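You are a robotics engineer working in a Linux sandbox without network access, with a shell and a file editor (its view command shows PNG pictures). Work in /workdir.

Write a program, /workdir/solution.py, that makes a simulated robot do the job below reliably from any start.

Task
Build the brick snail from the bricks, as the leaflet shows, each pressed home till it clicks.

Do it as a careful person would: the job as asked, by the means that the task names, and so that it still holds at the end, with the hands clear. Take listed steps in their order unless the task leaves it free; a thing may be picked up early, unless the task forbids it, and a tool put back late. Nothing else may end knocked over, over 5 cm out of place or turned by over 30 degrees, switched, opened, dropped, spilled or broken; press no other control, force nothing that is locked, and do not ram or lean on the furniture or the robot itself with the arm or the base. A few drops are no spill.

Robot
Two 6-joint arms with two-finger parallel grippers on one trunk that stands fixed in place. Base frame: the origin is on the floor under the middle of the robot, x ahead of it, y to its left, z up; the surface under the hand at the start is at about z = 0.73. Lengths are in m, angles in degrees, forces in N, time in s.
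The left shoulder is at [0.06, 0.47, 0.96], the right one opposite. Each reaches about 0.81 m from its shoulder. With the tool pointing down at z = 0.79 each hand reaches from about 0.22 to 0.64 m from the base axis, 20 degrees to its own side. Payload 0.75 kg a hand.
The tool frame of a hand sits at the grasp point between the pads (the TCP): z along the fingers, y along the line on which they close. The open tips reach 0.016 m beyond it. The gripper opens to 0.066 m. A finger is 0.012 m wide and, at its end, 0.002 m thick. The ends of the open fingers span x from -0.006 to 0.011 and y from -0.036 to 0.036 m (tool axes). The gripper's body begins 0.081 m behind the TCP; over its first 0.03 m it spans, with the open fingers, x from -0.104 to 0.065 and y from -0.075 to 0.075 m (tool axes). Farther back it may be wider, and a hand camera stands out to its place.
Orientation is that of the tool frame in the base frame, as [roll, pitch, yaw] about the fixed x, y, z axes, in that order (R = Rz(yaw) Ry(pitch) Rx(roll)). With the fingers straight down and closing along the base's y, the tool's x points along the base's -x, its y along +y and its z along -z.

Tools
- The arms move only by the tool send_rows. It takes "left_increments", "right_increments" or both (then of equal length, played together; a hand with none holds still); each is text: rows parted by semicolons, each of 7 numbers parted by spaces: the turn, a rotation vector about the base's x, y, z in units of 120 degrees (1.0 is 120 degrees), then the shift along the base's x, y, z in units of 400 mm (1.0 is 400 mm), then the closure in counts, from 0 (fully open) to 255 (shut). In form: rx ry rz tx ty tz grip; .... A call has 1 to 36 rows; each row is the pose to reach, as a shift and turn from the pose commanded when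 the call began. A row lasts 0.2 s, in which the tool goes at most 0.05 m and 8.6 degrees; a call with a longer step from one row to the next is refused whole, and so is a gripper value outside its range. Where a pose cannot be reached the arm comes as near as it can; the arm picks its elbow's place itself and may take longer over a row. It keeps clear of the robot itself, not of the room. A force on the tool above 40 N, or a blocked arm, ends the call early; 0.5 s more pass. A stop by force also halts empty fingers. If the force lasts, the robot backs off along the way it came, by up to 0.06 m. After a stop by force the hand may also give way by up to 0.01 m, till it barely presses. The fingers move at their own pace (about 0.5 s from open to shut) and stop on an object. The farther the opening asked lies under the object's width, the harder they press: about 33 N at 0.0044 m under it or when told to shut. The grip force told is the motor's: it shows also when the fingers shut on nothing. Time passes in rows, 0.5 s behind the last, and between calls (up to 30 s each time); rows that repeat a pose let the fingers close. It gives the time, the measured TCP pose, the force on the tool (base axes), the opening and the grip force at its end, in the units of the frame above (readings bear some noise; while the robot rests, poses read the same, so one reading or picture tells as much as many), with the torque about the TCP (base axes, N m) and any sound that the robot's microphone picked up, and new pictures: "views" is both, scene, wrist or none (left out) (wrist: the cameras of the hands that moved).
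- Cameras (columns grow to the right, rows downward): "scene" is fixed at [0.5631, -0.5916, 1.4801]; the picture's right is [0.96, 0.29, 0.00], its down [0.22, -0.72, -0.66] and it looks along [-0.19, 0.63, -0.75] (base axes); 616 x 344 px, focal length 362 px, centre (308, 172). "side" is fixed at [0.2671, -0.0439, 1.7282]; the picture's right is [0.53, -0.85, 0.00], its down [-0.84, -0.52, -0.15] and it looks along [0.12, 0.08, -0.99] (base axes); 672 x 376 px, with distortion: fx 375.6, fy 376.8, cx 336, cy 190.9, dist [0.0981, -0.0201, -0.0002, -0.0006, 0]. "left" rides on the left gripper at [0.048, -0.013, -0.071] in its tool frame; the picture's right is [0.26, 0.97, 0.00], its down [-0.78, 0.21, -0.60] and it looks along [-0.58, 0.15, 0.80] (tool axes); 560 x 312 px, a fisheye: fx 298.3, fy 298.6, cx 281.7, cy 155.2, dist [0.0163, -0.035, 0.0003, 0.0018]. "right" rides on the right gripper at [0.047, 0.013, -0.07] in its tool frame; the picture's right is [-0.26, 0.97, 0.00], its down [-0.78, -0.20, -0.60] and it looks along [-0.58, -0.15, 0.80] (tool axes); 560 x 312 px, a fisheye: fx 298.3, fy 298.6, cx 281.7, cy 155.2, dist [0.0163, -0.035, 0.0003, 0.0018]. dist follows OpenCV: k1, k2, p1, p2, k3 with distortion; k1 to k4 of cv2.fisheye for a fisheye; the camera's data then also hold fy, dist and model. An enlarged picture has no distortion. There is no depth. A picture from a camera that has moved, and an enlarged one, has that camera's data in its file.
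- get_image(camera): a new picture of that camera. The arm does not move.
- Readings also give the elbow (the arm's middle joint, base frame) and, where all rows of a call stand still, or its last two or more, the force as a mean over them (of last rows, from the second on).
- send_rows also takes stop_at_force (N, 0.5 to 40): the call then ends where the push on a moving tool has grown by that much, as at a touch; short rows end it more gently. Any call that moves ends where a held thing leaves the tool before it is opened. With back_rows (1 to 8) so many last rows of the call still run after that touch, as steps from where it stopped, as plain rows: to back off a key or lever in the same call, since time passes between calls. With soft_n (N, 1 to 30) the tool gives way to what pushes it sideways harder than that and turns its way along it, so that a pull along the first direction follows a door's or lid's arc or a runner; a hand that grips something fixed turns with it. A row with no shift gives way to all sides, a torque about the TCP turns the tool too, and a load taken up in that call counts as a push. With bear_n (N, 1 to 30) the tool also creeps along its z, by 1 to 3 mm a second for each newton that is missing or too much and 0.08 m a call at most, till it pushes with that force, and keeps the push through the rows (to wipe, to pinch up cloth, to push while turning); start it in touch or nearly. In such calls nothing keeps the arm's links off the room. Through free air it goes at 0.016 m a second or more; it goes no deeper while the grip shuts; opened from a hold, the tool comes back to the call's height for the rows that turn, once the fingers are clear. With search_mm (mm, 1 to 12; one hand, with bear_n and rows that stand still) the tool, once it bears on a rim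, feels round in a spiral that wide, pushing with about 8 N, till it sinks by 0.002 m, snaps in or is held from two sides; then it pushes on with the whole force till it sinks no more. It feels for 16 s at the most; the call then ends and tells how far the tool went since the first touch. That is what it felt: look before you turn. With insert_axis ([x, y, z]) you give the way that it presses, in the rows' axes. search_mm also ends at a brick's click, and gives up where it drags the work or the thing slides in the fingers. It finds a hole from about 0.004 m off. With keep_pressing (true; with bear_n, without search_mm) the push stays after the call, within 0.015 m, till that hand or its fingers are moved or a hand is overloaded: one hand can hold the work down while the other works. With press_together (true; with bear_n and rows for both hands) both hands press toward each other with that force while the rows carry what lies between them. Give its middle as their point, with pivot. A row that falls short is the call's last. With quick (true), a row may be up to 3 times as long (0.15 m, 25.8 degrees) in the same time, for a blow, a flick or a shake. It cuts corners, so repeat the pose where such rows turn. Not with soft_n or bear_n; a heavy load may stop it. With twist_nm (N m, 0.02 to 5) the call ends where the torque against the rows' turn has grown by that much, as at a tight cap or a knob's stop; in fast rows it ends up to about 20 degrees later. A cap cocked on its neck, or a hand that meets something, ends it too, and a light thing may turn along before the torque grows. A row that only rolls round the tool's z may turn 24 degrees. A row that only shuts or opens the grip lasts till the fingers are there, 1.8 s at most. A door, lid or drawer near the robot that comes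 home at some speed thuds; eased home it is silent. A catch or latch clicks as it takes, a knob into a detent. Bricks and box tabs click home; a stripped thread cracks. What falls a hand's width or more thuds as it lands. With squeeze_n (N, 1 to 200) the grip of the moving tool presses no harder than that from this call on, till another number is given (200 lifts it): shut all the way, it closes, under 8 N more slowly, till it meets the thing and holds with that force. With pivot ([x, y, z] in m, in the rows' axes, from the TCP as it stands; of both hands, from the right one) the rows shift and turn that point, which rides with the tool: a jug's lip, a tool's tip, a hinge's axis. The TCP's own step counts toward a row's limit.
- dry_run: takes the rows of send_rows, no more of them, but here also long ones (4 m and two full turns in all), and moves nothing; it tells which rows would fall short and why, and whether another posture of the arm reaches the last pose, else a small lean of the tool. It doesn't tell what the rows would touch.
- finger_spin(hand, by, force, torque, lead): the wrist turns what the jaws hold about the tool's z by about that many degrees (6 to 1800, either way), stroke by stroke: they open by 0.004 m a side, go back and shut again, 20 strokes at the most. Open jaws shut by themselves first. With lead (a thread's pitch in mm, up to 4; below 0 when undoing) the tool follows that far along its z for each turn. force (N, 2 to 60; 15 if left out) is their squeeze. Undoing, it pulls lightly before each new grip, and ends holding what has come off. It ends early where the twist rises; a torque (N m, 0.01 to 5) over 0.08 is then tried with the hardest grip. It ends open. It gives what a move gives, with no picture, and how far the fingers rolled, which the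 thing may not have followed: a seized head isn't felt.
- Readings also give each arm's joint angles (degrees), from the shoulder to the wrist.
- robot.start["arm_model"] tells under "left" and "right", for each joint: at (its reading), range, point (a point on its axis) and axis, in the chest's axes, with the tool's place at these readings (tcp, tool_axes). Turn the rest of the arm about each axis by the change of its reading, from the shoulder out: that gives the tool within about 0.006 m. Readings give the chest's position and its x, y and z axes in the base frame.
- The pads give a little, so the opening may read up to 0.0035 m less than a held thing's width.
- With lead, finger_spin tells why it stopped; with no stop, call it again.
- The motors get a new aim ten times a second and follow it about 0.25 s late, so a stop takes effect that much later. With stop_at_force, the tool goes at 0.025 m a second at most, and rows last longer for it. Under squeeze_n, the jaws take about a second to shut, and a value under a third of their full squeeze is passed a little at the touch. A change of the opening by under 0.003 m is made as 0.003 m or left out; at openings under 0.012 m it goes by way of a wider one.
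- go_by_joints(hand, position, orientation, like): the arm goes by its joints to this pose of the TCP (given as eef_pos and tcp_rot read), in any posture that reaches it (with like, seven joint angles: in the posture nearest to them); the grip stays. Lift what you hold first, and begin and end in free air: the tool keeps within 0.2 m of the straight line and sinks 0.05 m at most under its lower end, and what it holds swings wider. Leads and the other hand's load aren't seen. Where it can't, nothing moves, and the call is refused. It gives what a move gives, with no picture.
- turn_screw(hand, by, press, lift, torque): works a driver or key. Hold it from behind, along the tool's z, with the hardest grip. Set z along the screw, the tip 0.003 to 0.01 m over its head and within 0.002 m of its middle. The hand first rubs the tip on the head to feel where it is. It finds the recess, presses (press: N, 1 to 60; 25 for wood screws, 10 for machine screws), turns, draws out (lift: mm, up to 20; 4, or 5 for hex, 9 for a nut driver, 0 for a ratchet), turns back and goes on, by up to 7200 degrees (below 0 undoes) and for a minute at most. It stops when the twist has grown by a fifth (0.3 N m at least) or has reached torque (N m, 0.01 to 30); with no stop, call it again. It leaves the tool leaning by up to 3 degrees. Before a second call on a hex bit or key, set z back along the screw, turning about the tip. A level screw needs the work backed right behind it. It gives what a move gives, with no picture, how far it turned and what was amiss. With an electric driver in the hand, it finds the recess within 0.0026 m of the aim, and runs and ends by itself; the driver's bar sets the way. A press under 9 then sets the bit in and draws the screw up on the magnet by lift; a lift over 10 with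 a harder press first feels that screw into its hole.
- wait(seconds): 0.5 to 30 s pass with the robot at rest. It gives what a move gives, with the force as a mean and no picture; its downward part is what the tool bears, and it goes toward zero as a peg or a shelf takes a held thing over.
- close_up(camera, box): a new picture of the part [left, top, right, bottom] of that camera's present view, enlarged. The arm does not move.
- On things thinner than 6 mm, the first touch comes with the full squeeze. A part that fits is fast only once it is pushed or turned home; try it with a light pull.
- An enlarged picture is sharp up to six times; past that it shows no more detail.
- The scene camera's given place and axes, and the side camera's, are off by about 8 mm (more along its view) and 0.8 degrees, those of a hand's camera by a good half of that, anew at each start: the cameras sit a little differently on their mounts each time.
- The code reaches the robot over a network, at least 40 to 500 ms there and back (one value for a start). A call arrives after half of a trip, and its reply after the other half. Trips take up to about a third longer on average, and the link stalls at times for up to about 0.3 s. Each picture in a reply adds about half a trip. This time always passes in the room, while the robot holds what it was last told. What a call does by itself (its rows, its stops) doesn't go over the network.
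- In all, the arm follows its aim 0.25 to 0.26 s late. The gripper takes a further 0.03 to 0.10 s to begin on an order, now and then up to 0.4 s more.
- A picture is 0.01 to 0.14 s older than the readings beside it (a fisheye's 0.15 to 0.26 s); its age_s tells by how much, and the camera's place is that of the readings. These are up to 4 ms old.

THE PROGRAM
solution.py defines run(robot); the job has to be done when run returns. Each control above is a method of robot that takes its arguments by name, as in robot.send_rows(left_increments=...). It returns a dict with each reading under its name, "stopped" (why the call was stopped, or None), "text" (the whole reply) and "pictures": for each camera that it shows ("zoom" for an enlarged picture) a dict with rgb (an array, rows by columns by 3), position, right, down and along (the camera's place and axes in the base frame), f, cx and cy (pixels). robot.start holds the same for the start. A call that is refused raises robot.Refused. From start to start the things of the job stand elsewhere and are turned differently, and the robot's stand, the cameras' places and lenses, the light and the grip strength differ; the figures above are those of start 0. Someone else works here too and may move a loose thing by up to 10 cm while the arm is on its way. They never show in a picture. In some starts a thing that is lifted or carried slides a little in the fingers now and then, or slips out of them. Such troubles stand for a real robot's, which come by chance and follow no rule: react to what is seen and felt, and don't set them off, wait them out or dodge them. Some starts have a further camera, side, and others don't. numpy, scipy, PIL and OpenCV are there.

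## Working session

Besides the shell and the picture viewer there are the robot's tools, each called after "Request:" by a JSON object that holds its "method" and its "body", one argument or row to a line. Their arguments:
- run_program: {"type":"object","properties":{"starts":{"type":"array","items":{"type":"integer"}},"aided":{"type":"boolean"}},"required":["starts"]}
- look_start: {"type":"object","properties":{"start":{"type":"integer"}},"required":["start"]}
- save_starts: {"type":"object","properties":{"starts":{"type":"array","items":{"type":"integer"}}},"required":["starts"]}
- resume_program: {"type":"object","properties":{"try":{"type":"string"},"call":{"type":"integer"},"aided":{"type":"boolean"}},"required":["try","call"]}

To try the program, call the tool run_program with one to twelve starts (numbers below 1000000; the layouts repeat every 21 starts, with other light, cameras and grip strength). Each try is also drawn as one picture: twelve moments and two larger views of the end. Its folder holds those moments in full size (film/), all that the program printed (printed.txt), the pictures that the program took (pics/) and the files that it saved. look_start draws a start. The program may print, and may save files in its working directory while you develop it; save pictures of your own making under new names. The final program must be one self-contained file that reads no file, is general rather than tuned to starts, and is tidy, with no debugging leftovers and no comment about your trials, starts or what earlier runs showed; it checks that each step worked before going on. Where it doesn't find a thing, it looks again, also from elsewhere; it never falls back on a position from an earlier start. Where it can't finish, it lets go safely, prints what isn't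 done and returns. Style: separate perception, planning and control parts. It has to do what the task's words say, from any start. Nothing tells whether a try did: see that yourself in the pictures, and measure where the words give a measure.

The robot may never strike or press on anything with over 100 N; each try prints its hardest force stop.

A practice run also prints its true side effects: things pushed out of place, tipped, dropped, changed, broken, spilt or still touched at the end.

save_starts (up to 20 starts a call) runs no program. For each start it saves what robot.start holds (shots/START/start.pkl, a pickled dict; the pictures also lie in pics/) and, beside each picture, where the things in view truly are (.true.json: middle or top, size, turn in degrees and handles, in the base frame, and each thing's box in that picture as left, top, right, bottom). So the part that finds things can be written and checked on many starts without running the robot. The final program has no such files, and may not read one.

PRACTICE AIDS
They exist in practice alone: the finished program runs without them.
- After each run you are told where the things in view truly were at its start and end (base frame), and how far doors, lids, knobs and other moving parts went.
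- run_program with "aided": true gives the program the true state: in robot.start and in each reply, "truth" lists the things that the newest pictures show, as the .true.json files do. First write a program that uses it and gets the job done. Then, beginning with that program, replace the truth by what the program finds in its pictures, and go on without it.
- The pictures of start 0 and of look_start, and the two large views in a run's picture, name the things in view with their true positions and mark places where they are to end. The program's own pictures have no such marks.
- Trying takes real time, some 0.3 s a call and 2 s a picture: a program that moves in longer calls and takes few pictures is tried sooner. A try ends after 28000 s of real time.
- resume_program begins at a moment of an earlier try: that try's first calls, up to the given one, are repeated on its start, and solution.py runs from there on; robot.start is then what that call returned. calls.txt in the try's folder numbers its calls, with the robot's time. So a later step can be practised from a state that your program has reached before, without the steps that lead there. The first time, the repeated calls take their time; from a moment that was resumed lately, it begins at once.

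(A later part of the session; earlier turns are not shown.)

Request:
{"method": "run_program", "body": {
  "starts": [17,23,24,36,219,32,28,25]
}}

```text
start 17: the program ran to its end; ended at 42 s after 51 calls; force stops 0; side effects: none; picture: runs/041_start17/film.png
truly, at the start (base frame, m): green base plate middle [0.479, -0.122, 0.735], turned 161.0 degrees; yellow two-by-two sloped brick middle [0.555, 0.019, 0.742], turned -48.0 degrees; yellow two-by-four brick middle [0.366, 0.239, 0.742], turned -40.0 degrees; yellow two-by-four brick middle [0.283, -0.117, 0.742], turned -172.0 degrees; red two-by-three brick middle [0.457, 0.102, 0.742], turned -149.0 degrees; white two-by-three brick middle [0.328, -0.271, 0.742], turned -79.0 degrees; yellow two-by-two brick middle [0.444, 0.191, 0.742], turned -52.0 degrees; white two-by-two brick middle [0.517, 0.206, 0.742], turned 68.0 degrees; blue two-by-four brick middle [0.539, -0.294, 0.742], turned -115.0 degrees; red two-by-two sloped brick middle [0.332, -0.026, 0.742], turned 98.0 degrees; white two-by-two brick middle [0.318, -0.169, 0.742], turned 94.0 degrees; red two-by-two sloped brick middle [0.33, 0.077, 0.742], turned 37.0 degrees; yellow two-by-three brick middle [0.248, -0.002, 0.742], turned 53.0 degrees; black round brick middle [0.568, 0.153, 0.742], turned 28.0 degrees; black round brick middle [0.409, 0.014, 0.742], turned -146.0 degrees; sticker middle [0.431, 0.425, 0.805], turned -90.0 degrees
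truly, at the end (base frame, m): green base plate middle [0.479, -0.122, 0.735], turned 161.0 degrees; yellow two-by-two sloped brick middle [0.555, 0.019, 0.742], turned -48.0 degrees; yellow two-by-four brick middle [0.366, 0.239, 0.742], turned -40.0 degrees; yellow two-by-four brick middle [0.283, -0.117, 0.742], turned -172.0 degrees; red two-by-three brick middle [0.457, 0.102, 0.742], turned -149.0 degrees; white two-by-three brick middle [0.328, -0.271, 0.742], turned -79.0 degrees; yellow two-by-two brick middle [0.444, 0.191, 0.742], turned -52.0 degrees; white two-by-two brick middle [0.517, 0.206, 0.742], turned 68.0 degrees; blue two-by-four brick middle [0.539, -0.294, 0.742], turned -115.0 degrees; red two-by-two sloped brick middle [0.332, -0.026, 0.742], turned 98.0 degrees; white two-by-two brick middle [0.318, -0.169, 0.742], turned 94.0 degrees; red two-by-two sloped brick middle [0.33, 0.077, 0.742], turned 37.0 degrees; yellow two-by-three brick middle [0.248, -0.002, 0.742], turned 53.0 degrees; black round brick middle [0.568, 0.153, 0.742], turned 28.0 degrees; black round brick middle [0.409, 0.014, 0.742], turned -146.0 degrees; gift box right front ear middle [0.277, 0.62, 0.731], turned to -0.0 degrees (shut 90.0, open 0.0)
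truly, parts that move: gift box right front ear turns from 90 (shut) to 0 (open) degrees: -0 at the start, -0 to -0 on the way, -0 at the end
14 loose

start 23: the program ran to its end; ended at 41 s after 36 calls; force stops 0; side effects: none; picture: runs/041_start23/film.png
truly, at the start (base frame, m): green base plate middle [0.506, -0.18, 0.735], turned -179.0 degrees; yellow two-by-two sloped brick middle [0.336, -0.029, 0.742], turned 118.0 degrees; yellow two-by-four brick middle [0.489, 0.13, 0.742], turned 43.0 degrees; yellow two-by-four brick middle [0.357, -0.214, 0.742], turned 174.0 degrees; red two-by-three brick middle [0.456, -0.067, 0.742], turned -32.0 degrees; white two-by-three brick middle [0.363, -0.354, 0.742], turned 89.0 degrees; yellow two-by-two brick middle [0.327, 0.205, 0.742], turned 167.0 degrees; white two-by-two brick middle [0.625, 0.14, 0.742], turned -104.0 degrees; blue two-by-four brick middle [0.491, -0.399, 0.742], turned -163.0 degrees; red two-by-two sloped brick middle [0.577, -0.295, 0.742], turned 103.0 degrees; white two-by-two brick middle [0.446, -0.335, 0.742], turned 65.0 degrees; red two-by-two sloped brick middle [0.417, 0.032, 0.742], turned 161.0 degrees; yellow two-by-three brick middle [0.329, 0.055, 0.742], turned 88.0 degrees; black round brick middle [0.49, 0.216, 0.742], turned 34.0 degrees; black round brick middle [0.542, -0.096, 0.742], turned -21.0 degrees; sticker middle [0.481, 0.325, 0.805], turned -90.0 degrees
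truly, at the end (base frame, m): green base plate middle [0.506, -0.18, 0.735], turned -179.0 degrees; yellow two-by-two sloped brick middle [0.336, -0.029, 0.742], turned 118.0 degrees; yellow two-by-four brick middle [0.489, 0.13, 0.742], turned 43.0 degrees; yellow two-by-four brick middle [0.357, -0.214, 0.742], turned 174.0 degrees; red two-by-three brick middle [0.456, -0.067, 0.742], turned -32.0 degrees; white two-by-three brick middle [0.363, -0.354, 0.742], turned 89.0 degrees; yellow two-by-two brick middle [0.327, 0.205, 0.742], turned 167.0 degrees; white two-by-two brick middle [0.625, 0.14, 0.742], turned -104.0 degrees; blue two-by-four brick middle [0.491, -0.399, 0.742], turned -163.0 degrees; red two-by-two sloped brick middle [0.577, -0.295, 0.742], turned 103.0 degrees; white two-by-two brick middle [0.446, -0.335, 0.742], turned 65.0 degrees; red two-by-two sloped brick middle [0.417, 0.032, 0.742], turned 161.0 degrees; yellow two-by-three brick middle [0.329, 0.055, 0.742], turned 88.0 degrees; black round brick middle [0.49, 0.216, 0.742], turned 34.0 degrees; black round brick middle [0.542, -0.096, 0.742], turned -21.0 degrees; gift box front wall middle [0.326, 0.63, 0.731], turned to 0.0 degrees (shut 90.0, open 0.0)
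truly, parts that move: gift box front wall turns from 90 (shut) to 0 (open) degrees: 0 at the start, 0 to 0 on the way, 0 at the end
14 loose

start 24: the program ran to its end; ended at 54 s after 30 calls; force stops 0; side effects: none; picture: runs/041_start24/film.png
truly, at the start (base frame, m): green base plate middle [0.522, 0.095, 0.735], turned -103.0 degrees; yellow two-by-two sloped brick middle [0.446, -0.209, 0.742], turned 150.0 degrees; yellow two-by-four brick middle [0.305, 0.237, 0.742], turned -2.0 degrees; yellow two-by-four brick middle [0.288, -0.066, 0.742], turned -57.0 degrees; red two-by-three brick middle [0.312, 0.176, 0.742], turned -71.0 degrees; white two-by-three brick middle [0.261, -0.212, 0.742], turned 31.0 degrees; yellow two-by-two brick middle [0.612, 0.256, 0.742], turned -157.0 degrees; white two-by-two brick middle [0.443, 0.289, 0.742], turned 110.0 degrees; blue two-by-four brick middle [0.364, -0.168, 0.742], turned -161.0 degrees; red two-by-two sloped brick middle [0.507, -0.285, 0.742], turned 68.0 degrees; white two-by-two brick middle [0.404, -0.066, 0.742], turned -26.0 degrees; red two-by-two sloped brick middle [0.309, 0.293, 0.742], turned -166.0 degrees; yellow two-by-three brick middle [0.4, 0.073, 0.742], turned -169.0 degrees; black round brick middle [0.361, 0.01, 0.742], turned -18.0 degrees; black round brick middle [0.26, 0.317, 0.742], turned 56.0 degrees; sticker middle [0.431, 0.475, 0.805], turned -90.0 degrees
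truly, at the end (base frame, m): green base plate middle [0.522, 0.095, 0.735], turned -103.0 degrees; yellow two-by-two sloped brick middle [0.446, -0.209, 0.742], turned 150.0 degrees; yellow two-by-four brick middle [0.305, 0.237, 0.742], turned -2.0 degrees; yellow two-by-four brick middle [0.288, -0.066, 0.742], turned -57.0 degrees; red two-by-three brick middle [0.312, 0.176, 0.742], turned -71.0 degrees; white two-by-three brick middle [0.261, -0.212, 0.742], turned 31.0 degrees; yellow two-by-two brick middle [0.612, 0.256, 0.742], turned -157.0 degrees; white two-by-two brick middle [0.443, 0.289, 0.742], turned 110.0 degrees; blue two-by-four brick middle [0.364, -0.168, 0.742], turned -161.0 degrees; red two-by-two sloped brick middle [0.507, -0.285, 0.742], turned 68.0 degrees; white two-by-two brick middle [0.404, -0.066, 0.742], turned -26.0 degrees; red two-by-two sloped brick middle [0.309, 0.293, 0.742], turned -166.0 degrees; yellow two-by-three brick middle [0.4, 0.073, 0.742], turned -169.0 degrees; black round brick middle [0.361, 0.01, 0.742], turned -18.0 degrees; black round brick middle [0.26, 0.317, 0.742], turned 56.0 degrees; gift box right front ear middle [0.277, 0.67, 0.731], turned to -0.0 degrees (shut 90.0, open 0.0)
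truly, parts that move: gift box right front ear turns from 90 (shut) to 0 (open) degrees: -0 at the start, -0 to -0 on the way, -0 at the end
14 loose

start 36: the program ran to its end; ended at 37 s after 32 calls; force stops 0; side effects: none; picture: runs/041_start36/film.png
truly, at the start (base frame, m): green base plate middle [0.437, 0.003, 0.735], turned 96.0 degrees; yellow two-by-two sloped brick middle [0.527, -0.23, 0.742], turned -66.0 degrees; yellow two-by-four brick middle [0.332, 0.296, 0.742], turned 93.0 degrees; yellow two-by-four brick middle [0.496, 0.158, 0.742], turned 10.0 degrees; red two-by-three brick middle [0.274, 0.383, 0.742], turned -46.0 degrees; white two-by-three brick middle [0.532, -0.147, 0.742], turned -73.0 degrees; yellow two-by-two brick middle [0.477, 0.295, 0.742], turned 51.0 degrees; white two-by-two brick middle [0.538, 0.064, 0.742], turned 58.0 degrees; blue two-by-four brick middle [0.308, -0.124, 0.742], turned 99.0 degrees; red two-by-two sloped brick middle [0.383, -0.249, 0.742], turned 177.0 degrees; white two-by-two brick middle [0.392, -0.145, 0.742], turned 123.0 degrees; red two-by-two sloped brick middle [0.389, 0.329, 0.742], turned -65.0 degrees; yellow two-by-three brick middle [0.302, 0.166, 0.742], turned -82.0 degrees; black round brick middle [0.253, 0.017, 0.742], turned -54.0 degrees; black round brick middle [0.358, 0.173, 0.742], turned 178.0 degrees; brick snail leaflet middle [0.68, -0.001, 0.863], turned -89.0 degrees
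truly, at the end (base frame, m): green base plate middle [0.437, 0.003, 0.735], turned 96.0 degrees; yellow two-by-two sloped brick middle [0.527, -0.23, 0.742], turned -66.0 degrees; yellow two-by-four brick middle [0.332, 0.296, 0.742], turned 93.0 degrees; yellow two-by-four brick middle [0.496, 0.158, 0.742], turned 10.0 degrees; red two-by-three brick middle [0.274, 0.383, 0.742], turned -46.0 degrees; white two-by-three brick middle [0.532, -0.147, 0.742], turned -73.0 degrees; yellow two-by-two brick middle [0.477, 0.295, 0.742], turned 51.0 degrees; white two-by-two brick middle [0.538, 0.064, 0.742], turned 58.0 degrees; blue two-by-four brick middle [0.308, -0.124, 0.742], turned 99.0 degrees; red two-by-two sloped brick middle [0.383, -0.249, 0.742], turned 177.0 degrees; white two-by-two brick middle [0.392, -0.145, 0.742], turned 123.0 degrees; red two-by-two sloped brick middle [0.389, 0.329, 0.742], turned -65.0 degrees; yellow two-by-three brick middle [0.302, 0.166, 0.742], turned -82.0 degrees; black round brick middle [0.253, 0.017, 0.742], turned -54.0 degrees; black round brick middle [0.358, 0.173, 0.742], turned 178.0 degrees; gift box right front ear middle [0.277, 0.67, 0.731], turned to -0.0 degrees (shut 90.0, open 0.0)
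truly, parts that move: gift box right front ear turns from 90 (shut) to 0 (open) degrees: -0 at the start, -0 to -0 on the way, -0 at the end
14 loose

start 219: the program ran to its end; ended at 52 s after 39 calls; force stops 0; side effects: none; picture: runs/041_start219/film.png
truly, at the start (base frame, m): green base plate middle [0.491, 0.038, 0.735], turned 164.0 degrees; yellow two-by-two sloped brick middle [0.328, 0.11, 0.742], turned -66.0 degrees; yellow two-by-four brick middle [0.406, 0.21, 0.742], turned -171.0 degrees; yellow two-by-four brick middle [0.56, -0.16, 0.742], turned -83.0 degrees; red two-by-three brick middle [0.446, -0.164, 0.742], turned 129.0 degrees; white two-by-three brick middle [0.329, -0.237, 0.742], turned 76.0 degrees; yellow two-by-two brick middle [0.39, 0.348, 0.742], turned 86.0 degrees; white two-by-two brick middle [0.316, 0.285, 0.742], turned 132.0 degrees; blue two-by-four brick middle [0.446, -0.332, 0.742], turned 7.0 degrees; red two-by-two sloped brick middle [0.373, -0.096, 0.742], turned -90.0 degrees; white two-by-two brick middle [0.569, -0.277, 0.742], turned -33.0 degrees; red two-by-two sloped brick middle [0.578, 0.162, 0.742], turned -3.0 degrees; yellow two-by-three brick middle [0.332, 0.205, 0.742], turned -179.0 degrees; black round brick middle [0.625, 0.3, 0.742], turned 143.0 degrees; black round brick middle [0.324, 0.043, 0.742], turned -162.0 degrees; sticker middle [0.481, 0.425, 0.805], turned -90.0 degrees
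truly, at the end (base frame, m): green base plate middle [0.491, 0.038, 0.735], turned 164.0 degrees; yellow two-by-two sloped brick middle [0.328, 0.11, 0.742], turned -66.0 degrees; yellow two-by-four brick middle [0.406, 0.21, 0.742], turned -171.0 degrees; yellow two-by-four brick middle [0.56, -0.16, 0.742], turned -83.0 degrees; red two-by-three brick middle [0.446, -0.164, 0.742], turned 129.0 degrees; white two-by-three brick middle [0.329, -0.237, 0.742], turned 76.0 degrees; yellow two-by-two brick middle [0.39, 0.348, 0.742], turned 86.0 degrees; white two-by-two brick middle [0.316, 0.285, 0.742], turned 132.0 degrees; blue two-by-four brick middle [0.446, -0.332, 0.742], turned 7.0 degrees; red two-by-two sloped brick middle [0.373, -0.096, 0.742], turned -90.0 degrees; white two-by-two brick middle [0.569, -0.277, 0.742], turned -33.0 degrees; red two-by-two sloped brick middle [0.578, 0.162, 0.742], turned -3.0 degrees; yellow two-by-three brick middle [0.332, 0.205, 0.742], turned -179.0 degrees; black round brick middle [0.625, 0.3, 0.742], turned 143.0 degrees; black round brick middle [0.324, 0.043, 0.742], turned -162.0 degrees; gift box front wall middle [0.326, 0.73, 0.731], turned to 0.0 degrees (shut 90.0, open 0.0)
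truly, parts that move: gift box front wall turns from 90 (shut) to 0 (open) degrees: 0 at the start, 0 to 0 on the way, 0 at the end
14 loose

start 32: the program ran to its end; ended at 28 s after 21 calls; force stops 0; side effects: none; picture: runs/041_start32/film.png
truly, at the start (base frame, m): green base plate middle [0.468, 0.063, 0.735], turned -120.0 degrees; yellow two-by-two sloped brick middle [0.541, -0.195, 0.742], turned -89.0 degrees; yellow two-by-four brick middle [0.296, 0.114, 0.742], turned -172.0 degrees; yellow two-by-four brick middle [0.433, -0.186, 0.742], turned -48.0 degrees; red two-by-three brick middle [0.314, 0.332, 0.742], turned 26.0 degrees; white two-by-three brick middle [0.21, -0.196, 0.742], turned -175.0 degrees; yellow two-by-two brick middle [0.289, 0.199, 0.742], turned 23.0 degrees; white two-by-two brick middle [0.257, 0.006, 0.742], turned -131.0 degrees; blue two-by-four brick middle [0.313, -0.168, 0.742], turned 151.0 degrees; red two-by-two sloped brick middle [0.225, -0.094, 0.742], turned -20.0 degrees; white two-by-two brick middle [0.438, -0.093, 0.742], turned 159.0 degrees; red two-by-two sloped brick middle [0.522, 0.289, 0.742], turned -29.0 degrees; yellow two-by-three brick middle [0.464, 0.33, 0.742], turned 90.0 degrees; black round brick middle [0.28, 0.06, 0.742], turned 116.0 degrees; black round brick middle [0.55, 0.226, 0.742], turned 55.0 degrees; sticker middle [0.381, 0.475, 0.805], turned -90.0 degrees
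truly, at the end (base frame, m): green base plate middle [0.468, 0.063, 0.735], turned -120.0 degrees; yellow two-by-two sloped brick middle [0.541, -0.195, 0.742], turned -89.0 degrees; yellow two-by-four brick middle [0.296, 0.114, 0.742], turned -172.0 degrees; yellow two-by-four brick middle [0.433, -0.186, 0.742], turned -48.0 degrees; red two-by-three brick middle [0.314, 0.332, 0.742], turned 26.0 degrees; white two-by-three brick middle [0.21, -0.196, 0.742], turned -175.0 degrees; yellow two-by-two brick middle [0.289, 0.199, 0.742], turned 23.0 degrees; white two-by-two brick middle [0.257, 0.006, 0.742], turned -131.0 degrees; blue two-by-four brick middle [0.313, -0.168, 0.742], turned 151.0 degrees; red two-by-two sloped brick middle [0.225, -0.094, 0.742], turned -20.0 degrees; white two-by-two brick middle [0.438, -0.093, 0.742], turned 159.0 degrees; red two-by-two sloped brick middle [0.522, 0.289, 0.742], turned -29.0 degrees; yellow two-by-three brick middle [0.464, 0.33, 0.742], turned 90.0 degrees; black round brick middle [0.28, 0.06, 0.742], turned 116.0 degrees; black round brick middle [0.55, 0.226, 0.742], turned 55.0 degrees; gift box right front ear middle [0.227, 0.67, 0.731], turned to -0.0 degrees (shut 90.0, open 0.0)
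truly, parts that move: gift box right front ear turns from 90 (shut) to 0 (open) degrees: -0 at the start, -0 to -0 on the way, -0 at the end
14 loose

start 28: the program ran to its end; ended at 18 s after 16 calls; force stops 0; side effects: none; picture: runs/041_start28/film.png
truly, at the start (base frame, m): green base plate middle [0.46, 0.011, 0.735], turned -174.0 degrees; yellow two-by-two sloped brick middle [0.319, -0.123, 0.742], turned -53.0 degrees; yellow two-by-four brick middle [0.521, 0.167, 0.742], turned 74.0 degrees; yellow two-by-four brick middle [0.606, -0.231, 0.742], turned 164.0 degrees; red two-by-three brick middle [0.32, 0.434, 0.742], turned 143.0 degrees; white two-by-three brick middle [0.616, -0.111, 0.742], turned -106.0 degrees; yellow two-by-two brick middle [0.619, 0.196, 0.742], turned 118.0 degrees; white two-by-two brick middle [0.533, 0.343, 0.742], turned 133.0 degrees; blue two-by-four brick middle [0.494, -0.122, 0.742], turned -67.0 degrees; red two-by-two sloped brick middle [0.314, 0.052, 0.742], turned -151.0 degrees; white two-by-two brick middle [0.418, -0.125, 0.742], turned 149.0 degrees; red two-by-two sloped brick middle [0.516, 0.407, 0.742], turned -41.0 degrees; yellow two-by-three brick middle [0.316, 0.155, 0.742], turned -27.0 degrees; black round brick middle [0.737, 0.402, 0.742], turned 57.0 degrees; black round brick middle [0.585, 0.303, 0.742], turned 52.0 degrees
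truly, at the end (base frame, m): green base plate middle [0.46, 0.011, 0.735], turned -174.0 degrees; yellow two-by-two sloped brick middle [0.319, -0.123, 0.742], turned -53.0 degrees; yellow two-by-four brick middle [0.521, 0.167, 0.742], turned 74.0 degrees; yellow two-by-four brick middle [0.606, -0.231, 0.742], turned 164.0 degrees; red two-by-three brick middle [0.32, 0.434, 0.742], turned 143.0 degrees; white two-by-three brick middle [0.616, -0.111, 0.742], turned -106.0 degrees; yellow two-by-two brick middle [0.619, 0.196, 0.742], turned 118.0 degrees; white two-by-two brick middle [0.533, 0.343, 0.742], turned 133.0 degrees; blue two-by-four brick middle [0.494, -0.122, 0.742], turned -67.0 degrees; red two-by-two sloped brick middle [0.314, 0.052, 0.742], turned -151.0 degrees; white two-by-two brick middle [0.418, -0.125, 0.742], turned 149.0 degrees; red two-by-two sloped brick middle [0.516, 0.407, 0.742], turned -41.0 degrees; yellow two-by-three brick middle [0.316, 0.155, 0.742], turned -27.0 degrees; black round brick middle [0.737, 0.402, 0.742], turned 57.0 degrees; black round brick middle [0.585, 0.303, 0.742], turned 52.0 degrees; gift box right front ear middle [0.327, 0.72, 0.731], turned to -0.0 degrees (shut 90.0, open 0.0)
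truly, parts that move: gift box right front ear turns from 90 (shut) to 0 (open) degrees: -0 at the start, -0 to -0 on the way, -0 at the end
14 loose

start 25: the program ran to its end; ended at 32 s after 24 calls; force stops 0; side effects: none; picture: runs/041_start25/film.png
truly, at the start (base frame, m): green base plate middle [0.376, 0.054, 0.735], turned -174.0 degrees; yellow two-by-two sloped brick middle [0.56, -0.191, 0.742], turned 169.0 degrees; yellow two-by-four brick middle [0.285, 0.218, 0.742], turned -114.0 degrees; yellow two-by-four brick middle [0.467, -0.167, 0.742], turned -63.0 degrees; red two-by-three brick middle [0.436, 0.179, 0.742], turned 162.0 degrees; white two-by-three brick middle [0.469, -0.379, 0.742], turned -157.0 degrees; yellow two-by-two brick middle [0.401, 0.256, 0.742], turned -135.0 degrees; white two-by-two brick middle [0.475, -0.057, 0.742], turned 38.0 degrees; blue two-by-four brick middle [0.528, -0.289, 0.742], turned 101.0 degrees; red two-by-two sloped brick middle [0.299, -0.051, 0.742], turned 9.0 degrees; white two-by-two brick middle [0.429, -0.317, 0.742], turned -57.0 degrees; red two-by-two sloped brick middle [0.59, 0.178, 0.742], turned -174.0 degrees; yellow two-by-three brick middle [0.537, 0.017, 0.742], turned 61.0 degrees; black round brick middle [0.357, -0.068, 0.742], turned -45.0 degrees; black round brick middle [0.389, -0.128, 0.742], turned 82.0 degrees; sticker middle [0.431, 0.375, 0.805], turned -90.0 degrees
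truly, at the end (base frame, m): green base plate middle [0.376, 0.054, 0.735], turned -174.0 degrees; yellow two-by-two sloped brick middle [0.56, -0.191, 0.742], turned 169.0 degrees; yellow two-by-four brick middle [0.285, 0.218, 0.742], turned -114.0 degrees; yellow two-by-four brick middle [0.467, -0.167, 0.742], turned -63.0 degrees; red two-by-three brick middle [0.436, 0.179, 0.742], turned 162.0 degrees; white two-by-three brick middle [0.469, -0.379, 0.742], turned -157.0 degrees; yellow two-by-two brick middle [0.401, 0.256, 0.742], turned -135.0 degrees; white two-by-two brick middle [0.475, -0.057, 0.742], turned 38.0 degrees; blue two-by-four brick middle [0.528, -0.289, 0.742], turned 101.0 degrees; red two-by-two sloped brick middle [0.299, -0.051, 0.742], turned 9.0 degrees; white two-by-two brick middle [0.429, -0.317, 0.742], turned -57.0 degrees; red two-by-two sloped brick middle [0.59, 0.178, 0.742], turned -174.0 degrees; yellow two-by-three brick middle [0.537, 0.017, 0.742], turned 61.0 degrees; black round brick middle [0.357, -0.068, 0.742], turned -45.0 degrees; black round brick middle [0.389, -0.128, 0.742], turned 82.0 degrees; gift box front wall middle [0.276, 0.68, 0.731], turned to 0.0 degrees (shut 90.0, open 0.0)
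truly, parts that move: gift box front wall turns from 90 (shut) to 0 (open) degrees: 0 at the start, 0 to 0 on the way, 0 at the end
14 loose
```

```bash
cd /workdir && wc -l src/*.py && cat dev/mk.sh && ls runs | tail -20
```

```text
   112 src/a_geometry.py
   198 src/b_shapes.py
   239 src/c_tracking.py
   116 src/d_hand_eye.py
   361 src/e_finding.py
    73 src/f_kinematics.py
   487 src/g_plans.py
   263 src/h_arm.py
   389 src/i_hand.py
   301 src/k_job.py
  2539 total
#!/bin/bash
# usage: mk.sh [extra files]  -> solution.py = sources + debug helpers + extras ; mk.sh final -> clean
cd /workdir
if [ "$1" = final ]; then cat src/[a-y]_*.py | grep -v '#D$' > solution.py; else cat src/[a-y]_*.py dev/dbg.py "$@" > solution.py; fi
python3 -m py_compile solution.py && echo built
039_start211
039_start212
039_start215
039_start217
039_start219
039_start222
039_start223
039_start229
040_start1
040_start19
040_start20
040_start7
041_start17
041_start219
041_start23
041_start24
041_start25
041_start28
041_start32
041_start36
```

```bash
cd /workdir && cat src/k_job.py
```

```text
# ======================================================================================
# Control: the job.
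# ======================================================================================

SETBACKS_PER_BRICK = 8


class Unfinished(Exception):
    """The job cannot go on."""


class Job:
    """`fresh` is the place whose brick is set but not yet checked; `clicked` and `home` hold those heard and seen."""

    def __init__(self, robot):
        self.robot, self.layout = robot, Layout()
        self.hands = [Hand(robot, side, self.layout) for side in ("left", "right")]
        self.chains = [hand.chain for hand in self.hands]
        pictures = robot.start["pictures"]
        self.fixed_cameras = {camera: pictures[camera] for camera in ("side", "scene") if camera in pictures}
        self.builder = self.fresh = None
        self.clicked, self.home = set(), set()

    def use(self, chain):
        """Takes the other arm out of the way and returns the hand of this one, ready for work."""
        hand, other = sorted(self.hands, key=lambda hand: hand.chain is not chain)
        if other.miss(other.parked) > 0.03:
            other.stand_by()
        if hand.miss(hand.parked) < 0.03:
            hand.stand_by()
        if not hand.has_bearings:
            hand.take_bearings()
        return hand

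    def close_ups(self, camera):
        """Enlarged views of the work area from a fixed camera, without what the arms hide."""
        boxes = zoom_boxes(View(self.fixed_cameras[camera]))
        views = [View(self.robot.close_up(camera=camera, box=box)["pictures"]["zoom"]) for box in boxes]
        for view, hand in itertools.product(views, self.hands):
            block_arm(view, hand.chain, hand.joints)
        return views

    def overviews(self):
        """Views from above: first those of the fixed cameras, then those of the hands from several places."""
        for hand in self.hands:
            hand.park()
        for camera, picture in self.fixed_cameras.items():
            views = self.close_ups(camera)
            for hand in self.hands:
                for tool in uncovering_poses(picture, hand.chain, hand.parked, hand.lookouts):
                    hand.stand_by()
                    hand.go(tool)
                    views += self.close_ups(camera)
                hand.park()
            yield from_above(views)
        for hand in self.hands:
            hand.stand_by()
            hand.grip(FULL_OPENING)
            for lookout in hand.lookouts:
                hand.go(lookout)
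                yield from_above([hand.look()])
            hand.park()

    def look_over(self):
        """Finds the plate and the upright bricks anew."""
        layout = self.layout
        census = survey(self.overviews(), layout.model(), layout.unprovided(layout.strays()), layout.doubted, layout.ground)
        if not census:
            raise Setback("the plate is not to be seen")
        layout.take_in(census)
        draw_plan(self) #D

    def seek(self, piece, spots):
        """Looks from near by round these spots for a brick like this, lying anyhow. Returns whether one was found."""
        for spot in spots:
            finds = [self.use(chain).look_for(piece, np.r_[spot[:2], TABLE], viewpoint)
                     for chain, viewpoint in viewpoints(self.chains, self.layout, spot)]
            _, found = max(finds, key=lambda find: find[0], default=(0, None))
            if found is not None:
                self.take_back(Piece(piece.colour, piece.kind, found))
                return True
        return False

    def take_back(self, piece):
        """Counts a brick that was found again among the built ones if it sits on its studs, else among the loose."""
        layout = self.layout
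        place = layout.missing()[0]
        target = layout.plate.pose @ place.pose
        sideways, height = min(offset_from(target @ twin, piece.pose, place.kind) for twin in place.kind.twins())
        if piece.matches(place) and sideways < 2 * MM and height < HOME:
            self.count_in(place)
        else:
            if level_gaps(apply(piece.pose, piece.kind.outline), column_of(PLATE, layout.plate.pose)).min() > 2 * MM:
                piece.pose = piece.kind.settled(piece.pose)
            layout.loose.append(piece)

    def count_in(self, place):
        self.layout.built.append(place)
        self.fresh = place

    def write_off(self, place):
        """Takes a brick that is not on its studs out of the model, so that it is sought and set again."""
        self.layout.built.remove(place)
        self.layout.lose(place, self.layout.plate.pose @ place.pose)
        self.clicked.discard(place)
        self.home.discard(place)
        self.fresh = None if self.fresh is place else self.fresh
        raise Setback(f"the {place} is not on its studs")

    def recover(self):
        """Frees the hands and finds the brick that got away, or else everything anew."""
        layout = self.layout
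        self.free_hands()
        lost, layout.lost = layout.lost, None
        if lost and self.seek(lost, [lost.pose[:3, 3]]):
            return
        self.look_over()
        for place in layout.missing()[:1]:
            if not any(piece.matches(place) for piece in layout.loose):
                self.seek(place, hiding_places(layout, place))

    def relay(self, piece, keep_off=()):
        """Brings a brick a step nearer to lying where the building arm can take it."""
        plans = self.chains, self.builder, self.layout, piece, keep_off
        relay = plan_relay(*plans)
        if relay:
            return self.carry(piece, relay, keep_off)
        graspable = any(grasp.cost < RISKY for chain in self.chains for grasp in grasps(chain, self.layout, piece))
        drag = None if graspable or piece.kind is ROUND or piece.astray else plan_drag(self.chains, self.layout, piece)
        if drag:
            log('DRAG', piece, piece.pose[:2, 3], drag.move, 'lean', drag.tool[:2, 2]) #D
            self.use(drag.chain).drag(piece, drag.tool, drag.move)
            return self.look_over()
        way = plan_making_way(*plans)
        if not way:
            raise Setback(f"the {piece} cannot be taken where it lies")
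        log('WAY') #D
        return self.relay(*way)

    def carry(self, piece, relay, keep_off):
        hand = self.use(relay.chain)
        log('RELAY', piece, piece.pose[:3, 3], piece.pose[2, :3], hand.side, '%.2f' % relay.grasp.cost, relay.grasp.opening, 'lean', relay.grasp.tool[:2, 2]) #D
        if hand.pick_up(piece, relay.grasp):
            hand.put_down(self.free_pose(hand, keep_off, otherwise=relay.target))

    def free_pose(self, hand, keep_off=(), otherwise=None):
        """Where a hand best puts down the brick that it holds."""
        grasp = Grasp(0, inverse(hand.held), hand.opening + 10 * MM, hand.rest)
        _, target = best_put_down(hand.chain, self.builder, self.layout, hand.load, grasp, keep_off)
        log('  to', None if target is None else target[:2, 3]) #D
        return otherwise if target is None else target

    def prepare_site(self):
        """Sees to it that one arm reaches all places that are still empty."""
        layout = self.layout
        for _ in range(8):
            if self.builder and seat_margins(self.builder, layout.plate.pose, layout.missing()) > -10 * MM:
                return
            site = plan_site(self.chains, layout)
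            if not site:
                raise Setback("the plate cannot be brought within reach")
            self.builder, layout.plate.pose, goal = site
            log('SITE', self.builder.shoulder, fmt(difference(goal, layout.plate.pose))) #D
            if goal is not layout.plate.pose:
                obstacles = in_the_way(layout, goal)
                if obstacles:
                    self.relay(obstacles[0], sweep(layout.plate.pose, goal))
                else:
                    self.use(self.builder).slide_plate(goal)

    def fetch(self, place):
        """Gets a brick for this place into the building hand. Bricks that lie astray are dealt with first."""
        layout = self.layout
        for _ in range(9):
            self.mend()
            pieces = layout.strays() or [piece for piece in layout.loose if piece.matches(place)]
            if not pieces:
                raise Setback(f"no loose {place} is to be seen")
            options = [(building_grasp(self.builder, layout, piece, place), piece) for piece in pieces]
            grasp, piece = min(options, key=lambda option: (option[0].cost if option[0] else np.inf,
                                                           apart(option[1].pose, shift(*self.builder.shoulder))))
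            if grasp:
                hand = self.use(self.builder)
                log('PICK', piece, piece.pose[:2, 3], '%.2f' % grasp.cost, grasp.opening) #D
                if hand.pick_up(piece, grasp):
                    return hand
            else:
                self.relay(piece)
        raise Setback(f"the {place} cannot be brought within reach")

    def add(self, place):
        log('=====', place); checkpoint(self) #D
        self.prepare_site()
        hand = self.fetch(place)
        hand.set_brick(place)
        self.count_in(place)
        try:
            hand.let_go()
        finally:
            if "click" in hand.sounds:
                self.clicked.add(place)

    def make_fast(self, place):
        """Presses from above until the brick has clicked and is seen to be home."""
        hand = self.use(self.builder)
        for presses_left in (3, 2, 1, 0):
            self.mend()
            rise = hand.inspect(place)
            if rise < HOME:
                self.home.add(place)
            elif place not in self.clicked and (rise == np.inf or not presses_left):
                self.write_off(place)
            if not presses_left or place in self.clicked & self.home:
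                break
            if hand.press_from_above(place):
                self.clicked.add(place)
            log('  TOP', hand.sounds) #D
        self.fresh = None

    def mend(self):
        """If a brick was heard to come off its studs, sees that all are there and presses until it has clicked back."""
        if not any(hand.popped for hand in self.hands):
            return
        hand = self.use(self.builder)
        for place in topmost(self.layout):
            if hand.inspect(place) == np.inf:
                self.forget_pop()
                self.write_off(place)
            clicked = hand.press_from_above(place)
            log('  MEND', place, hand.sounds) #D
            if clicked:
                break
        else:
            self.clicked -= set(topmost(self.layout))
        self.forget_pop()

    def forget_pop(self):
        for hand in self.hands:
            hand.popped = False

    def free_hands(self):
        """Puts down what a hand still holds, on a free spot or else where it came from."""
        for hand in self.hands:
            if hand.load and hand.load.kind is not PLATE:
                last_seen = hand.tool @ hand.held
                if not hand.empty:
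                    hand.go(raised(hand.tool, 15 * MM), pace=0.4)
                if hand.empty:
                    self.layout.lose(hand.load, last_seen)
                else:
                    hand.put_down(self.free_pose(hand, otherwise=hand.load.pose))
            if hand.load:
                hand.let_go()

    def build(self):
        setbacks, in_doubt = Counter(), True
        while self.fresh or self.layout.missing():
            try:
                if in_doubt:
                    self.recover()
                in_doubt = False
                if not self.fresh:
                    self.add(self.layout.missing()[0])
                self.make_fast(self.fresh)
            except Setback as trouble:
                log('SETBACK', trouble) #D
                place, in_doubt = self.fresh or self.layout.missing()[0], True
                print(f"Setback with the {place}: {trouble}.")
                setbacks[place] += 1
                if setbacks[place] == SETBACKS_PER_BRICK:
                    raise Unfinished(f"the {place} could not be set") from None

    def withdraw(self):
        for step in [self.free_hands] + [hand.stand_by for hand in self.hands]:
            try:
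                step()
            except Setback as trouble:
                print(f"Setback in withdrawing: {trouble}.")

    def report(self):
        checked = self.clicked & self.home
        for place in LEAFLET:
            brick = f"the {place} of layer {round(place.pose[2, 3] / BRICK_HEIGHT) + 1}"
            if place not in self.layout.built:
                print(f"Not done: {brick} is not set.")
            elif place not in checked:
                print(f"Not sure: {brick} is set, but was not both heard and seen to go home.")
        if len(checked) == len(LEAFLET):
            print("The snail is built; every brick clicked and was seen in its place.")


def run(robot):
    job = Job(robot)
    try:
        job.build()
    except Unfinished as trouble:
        print(f"Stopped: {trouble}.")
    job.withdraw()
    job.report()
```

```bash
cd /workdir && cat src/a_geometry.py src/b_shapes.py
```

```text
"""Builds the brick snail of the leaflet with two soft arms, guided by the hand cameras."""
import copy
import itertools
from collections import Counter, namedtuple
from contextlib import suppress
from dataclasses import dataclass
from functools import cached_property

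import cv2
import numpy as np
from scipy.optimize import linear_sum_assignment
from scipy.spatial import ConvexHull
from scipy.spatial.transform import Rotation

cv2.setNumThreads(1)

# ======================================================================================
# Geometry. Poses are 4x4 matrices; lengths are in metres, angles in radians.
# ======================================================================================

MM = 0.001
DEG = np.pi / 180
UP = np.array([0.0, 0.0, 1.0])
TABLE = 0.73


def pose(rotation=None, place=(0, 0, 0)):
    out = np.eye(4)
    if rotation is not None:
        out[:3, :3] = rotation
    out[:3, 3] = place
    return out


def turn(vector):
    return cv2.Rodrigues(np.array(vector, float))[0]


def turn_vector(rotation):
    return Rotation.from_matrix(rotation[:3, :3]).as_rotvec()


def shift(x=0.0, y=0.0, z=0.0):
    return pose(None, (x, y, z))


def flat_pose(x, y, z, yaw):
    return pose(turn(UP * yaw), (x, y, z))


def levelled(frame, z=TABLE):
    return flat_pose(frame[0, 3], frame[1, 3], z, yaw_of(frame))


def raised(frame, by):
    return shift(z=by) @ frame


def inverse(frame):
    rotation = frame[:3, :3].T
    return pose(rotation, -rotation @ frame[:3, 3])


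def apply(frame, points):
    return np.asarray(points) @ frame[:3, :3].T + frame[:3, 3]


def nudged(frame, step):
    """The frame after a shift and a turn about its own origin, both in the outer axes."""
    return pose(turn(step[3:]) @ frame[:3, :3], frame[:3, 3] + step[:3])


def difference(goal, frame):
    """The step for which nudged(frame, step) is goal."""
    return np.r_[goal[:3, 3] - frame[:3, 3], turn_vector(goal[:3, :3] @ frame[:3, :3].T)]


def yaw_of(frame):
    return np.arctan2(frame[1, 0] - frame[0, 1], frame[0, 0] + frame[1, 1])


def tilt_of(frame):
    return np.arccos(np.clip(frame[2, 2], -1, 1))


def toppled(frame):
    return tilt_of(frame) > 40 * DEG


def apart(a, b):
    """The level distance between two poses."""
    return norm(a[:2, 3] - b[:2, 3])


def wrap(angle, period=2 * np.pi):
    return (angle + period / 2) % period - period / 2


def norm(vector):
    return float(np.linalg.norm(vector))


def unit(vectors):
    return vectors / (np.linalg.norm(vectors, axis=-1, keepdims=True) + 1e-12)


def covariance(across, upward, tilt, yaw):
    return np.diag(np.array([across, across, upward, tilt, tilt, yaw]) ** 2)


def box_corners(low, high):
    return np.array(list(itertools.product(*zip(low, high))), float)


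# ======================================================================================
# The parts. A part's frame is in the middle of its underside, x along it, z up.
# ======================================================================================

PITCH = 16 * MM
BRICK_HEIGHT = 19.2 * MM
PLATE_HEIGHT = 6.4 * MM
STUD_HEIGHT = 4.4 * MM
STUD_INNER, STUD_OUTER = 2.95 * MM, 4.6 * MM
TUBE_INNER, TUBE_OUTER = 4.9 * MM, 6.7 * MM
WALL = 3.1 * MM
SLOPE_LIP = 7.4 * MM
SEAM = 0.2 * MM
BEVEL = 0.15 * MM


def rim(points, outward, facing, polarity):
    """Edge points of a flat rim. If that faces up, it is lighter outside (polarity 1) or inside (-1) of the edge."""
    return [(point, np.cross(facing, way), facing, facing, polarity) for point, way in zip(points, outward)]


def ring(centre, radius, facing, polarity, count=16):
    angles = 2 * np.pi * (np.arange(count) + 0.5) / count
    outward = np.c_[np.cos(angles), np.sin(angles), np.zeros(count)]
    return rim(centre + radius * outward, outward, facing, polarity)


class Shape:
    """A convex body with rims on its faces, and points along the edges that show."""

    def __init__(self, corners, rims, spacing=2.5 * MM):
        self.corners = np.array(corners, float)
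        self.planes = self._planes()
        rows = self._body_edges(spacing) + rims
        self.point, self.along, self.face_a, self.face_b, self.polarity = map(np.array, zip(*rows))
        self.on_rim = self.polarity != 0
        # Creases too blunt to show count only where they form the outline.
        self.sharp = self.on_rim | ((self.face_a * self.face_b).sum(1) < 0.8)

    def _planes(self):
        planes = []
        for plane in ConvexHull(self.corners).equations:
            if not any(np.allclose(plane, other, atol=1e-6) for other in planes):
                planes.append(plane)
        return np.array(planes)

    def _body_edges(self, spacing):
        on_plane = np.abs(self.corners @ self.planes[:, :3].T + self.planes[:, 3]) < 1e-6
        rows = []
        for i, j in itertools.combinations(range(len(self.corners)), 2):
            faces = self.planes[on_plane[i] & on_plane[j], :3]
            if len(faces) == 2:
                start, span = self.corners[i], self.corners[j] - self.corners[i]
                count = max(1, round(norm(span) / spacing))
                rows += [(start + span * (k + 0.5) / count, unit(span), *faces, 0) for k in range(count)]
        return rows

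    def facing(self, eye):
        """Which edge points face an eye at this place, given in the shape's frame. Rims seen edge-on do not."""
        sight = unit(eye - self.point)
        a, b = ((sight * face).sum(1) > 0.3 * self.on_rim for face in (self.face_a, self.face_b))
        return np.where(self.sharp, a | b, a ^ b)

    def depth(self, points):
        """How far inside the body these points lie, given in its frame."""
        return -(points @ self.planes[:, :3].T + self.planes[:, 3]).max(1)

    def hides(self, eye, points, margin=0.0):
        """Which points lie behind the body as seen from the eye; all in the shape's frame."""
        gap = self.planes[:, :3] @ eye + self.planes[:, 3] - margin
        rate = (points - eye) @ self.planes[:, :3].T
        reach = -gap / np.where(np.abs(rate) < 1e-12, 1e-12, rate)
        enters = np.where(rate < 0, reach, 0).max(1)
        leaves = np.where(rate >= 0, reach, 1).min(1)
        return enters < np.minimum(leaves, 1)


class Kind(Shape):
    """One kind of part. Turned by a multiple of `symmetry` about z it looks the same."""

    def __init__(self, form, columns, rows=2, height=BRICK_HEIGHT):
        self.form, self.columns, self.height = form, columns, height
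        self.half = np.array([columns, rows]) * PITCH / 2 - SEAM
        x, y = self.half
        grid = [(PITCH * (i - (columns - 1) / 2), PITCH * (j - (rows - 1) / 2), height + STUD_HEIGHT)
                for i in range(columns) for j in range(rows)]
        self.sockets = np.array(grid) * (1, 1, 0)
        corners = box_corners((-x, -y, 0), (x, y, height))
        self.symmetry = np.pi / 2 if columns == rows else np.pi
        if form == "slope":
            outline = [(x, 0), (-x, 0), (-x, height), (0, height), (x, SLOPE_LIP)]
            corners = [(u, side, z) for u, z in outline for side in (-y, y)]
            grid = [stud for stud in grid if stud[0] < 0]
            self.symmetry = 2 * np.pi
        elif form == "round":
            angles = np.arange(20) * np.pi / 10
            corners = [((x - BEVEL) * np.cos(a), (x - BEVEL) * np.sin(a), z) for a in angles for z in (0, height)]
            self.symmetry = 0
        self.studs, self.core = np.array(grid), UP * height / 2
        super().__init__(corners, self._stud_rims() + self._underside())
        self.alone = [(self, np.eye(4))]
        self.outline = np.r_[self.corners, self.point]

    def _stud_rims(self):
        count = 8 if self.form == "plate" else 16
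        return [row for stud in self.studs for row in ring(stud, STUD_INNER, UP, 1, count) + ring(stud, STUD_OUTER, UP, -1, count)]

    def _underside(self):
        if self.form == "plate":
            return []
        if self.form == "round":
            return ring(np.zeros(3), STUD_OUTER, -UP, 1)
        rows, inner = [], np.r_[self.half - WALL, 0]
        for outward in np.array([(1, 0, 0), (-1, 0, 0), (0, 1, 0), (0, -1, 0)]):
            end = np.cross(UP, outward) * inner
            count = round(norm(end) / (1.25 * MM))
            rows += rim(outward * inner + np.linspace(-0.9 * end, 0.9 * end, count), [outward] * count, -UP, 1)
        for x in (np.arange(1, self.columns) - self.columns / 2) * PITCH:
            rows += ring((x, 0, 0), TUBE_INNER, -UP, 1) + ring((x, 0, 0), TUBE_OUTER, -UP, -1)
        return rows

    def twins(self, steps=12):
        """The turns that leave the part looking the same."""
        return [flat_pose(0, 0, 0, yaw) for yaw in np.arange(0, 2 * np.pi - 1e-6, self.symmetry or 2 * np.pi / steps)]

    def resting(self, rotation):
        """The pose in which the part, so turned, stands on the plane z = 0 with its middle over the origin."""
        points = self.outline @ rotation.T
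        low, high = points.min(0), points.max(0)
        return pose(rotation, (*-(low + high)[:2] / 2, -low[2]))

    def settled(self, frame):
        """The pose in which the part comes to rest when it is dropped on the table from this one."""
        face = min(self.planes[:, :3] @ frame[:3, :3].T, key=lambda normal: normal[2])
        axis, points = np.cross(UP, face), apply(frame, self.outline)
        rest = self.resting(turn(unit(axis) * np.arctan2(norm(axis), -face[2])) @ frame[:3, :3])
        return shift(*(points.min(0) + points.max(0))[:2] / 2, TABLE) @ rest

    def rests(self):
        """The poses in which a brick can come to lie on the plane z = 0."""
        others = [(-90, 0), (0, -90), (0, 140)] if self.form == "slope" else [(180, 0)] + [(0, 90)] * (self.columns > 2)
        return [self.resting(turn((x * DEG, y * DEG, 0))) for x, y in [(0, 0), (90, 0)] + others]


PLATE = Kind("plate", 12, 6, PLATE_HEIGHT)
TWO, THREE, FOUR = Kind("brick", 2), Kind("brick", 3), Kind("brick", 4)
SLOPE = Kind("slope", 2)
ROUND = Kind("round", 1, 1)


@dataclass(eq=False)
class Piece:
    colour: str
    kind: Kind
    pose: np.ndarray

    def matches(self, other):
        return self.colour == other.colour and self.kind is other.kind

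    @property
    def astray(self):
        """Whether it lies in any other way than upright on the table."""
        return not np.allclose(self.pose[2], (0, 0, 1, TABLE), atol=1e-4)

    @property
    def on_the_table(self):
        return np.allclose(self.pose, self.kind.settled(self.pose), atol=1e-5)

    def __str__(self):
        size = "" if self.kind in (ROUND, PLATE) else f"2x{self.kind.columns} "
        return f"{self.colour} {size}{self.kind.form}"


def seat(colour, kind, layer, column, row=2.5, yaw=0.0):
    """A brick's place in the plate's frame; `column` is the first one that it covers."""
    x, y = (column + (kind.columns - 1) / 2 - 5.5) * PITCH, (row - 2.5) * PITCH
    return Piece(colour, kind, flat_pose(x, y, PLATE_HEIGHT + layer * BRICK_HEIGHT, yaw))


# The leaflet's steps 2 to 7, one to a line. Step 1 is the bare plate.
LEAFLET = [
    seat("yellow", FOUR, 0, 7), seat("yellow", FOUR, 0, 3), seat("yellow", SLOPE, 0, 1, yaw=np.pi),
    seat("red", THREE, 1, 2), seat("white", THREE, 1, 5), seat("yellow", TWO, 1, 9),
    seat("blue", FOUR, 2, 4), seat("white", TWO, 2, 2),
    seat("red", SLOPE, 3, 2, yaw=np.pi), seat("white", TWO, 3, 4), seat("red", SLOPE, 3, 6),
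    seat("yellow", THREE, 2, 9),
    seat("black", ROUND, 3, 11, row=2), seat("black", ROUND, 3, 11, row=3),
]


def footing(place):
    """The middle of the studs that a brick of the leaflet stands on, in the plate's frame."""
    studs = np.concatenate([PLATE.studs] + [apply(other.pose, other.kind.studs) for other in LEAFLET])
    sockets = apply(place.pose, place.kind.sockets)
    filled = np.linalg.norm(sockets[:, None] + UP * STUD_HEIGHT - studs, axis=2).min(1) < 1 * MM
    return sockets[filled].mean(0)
```

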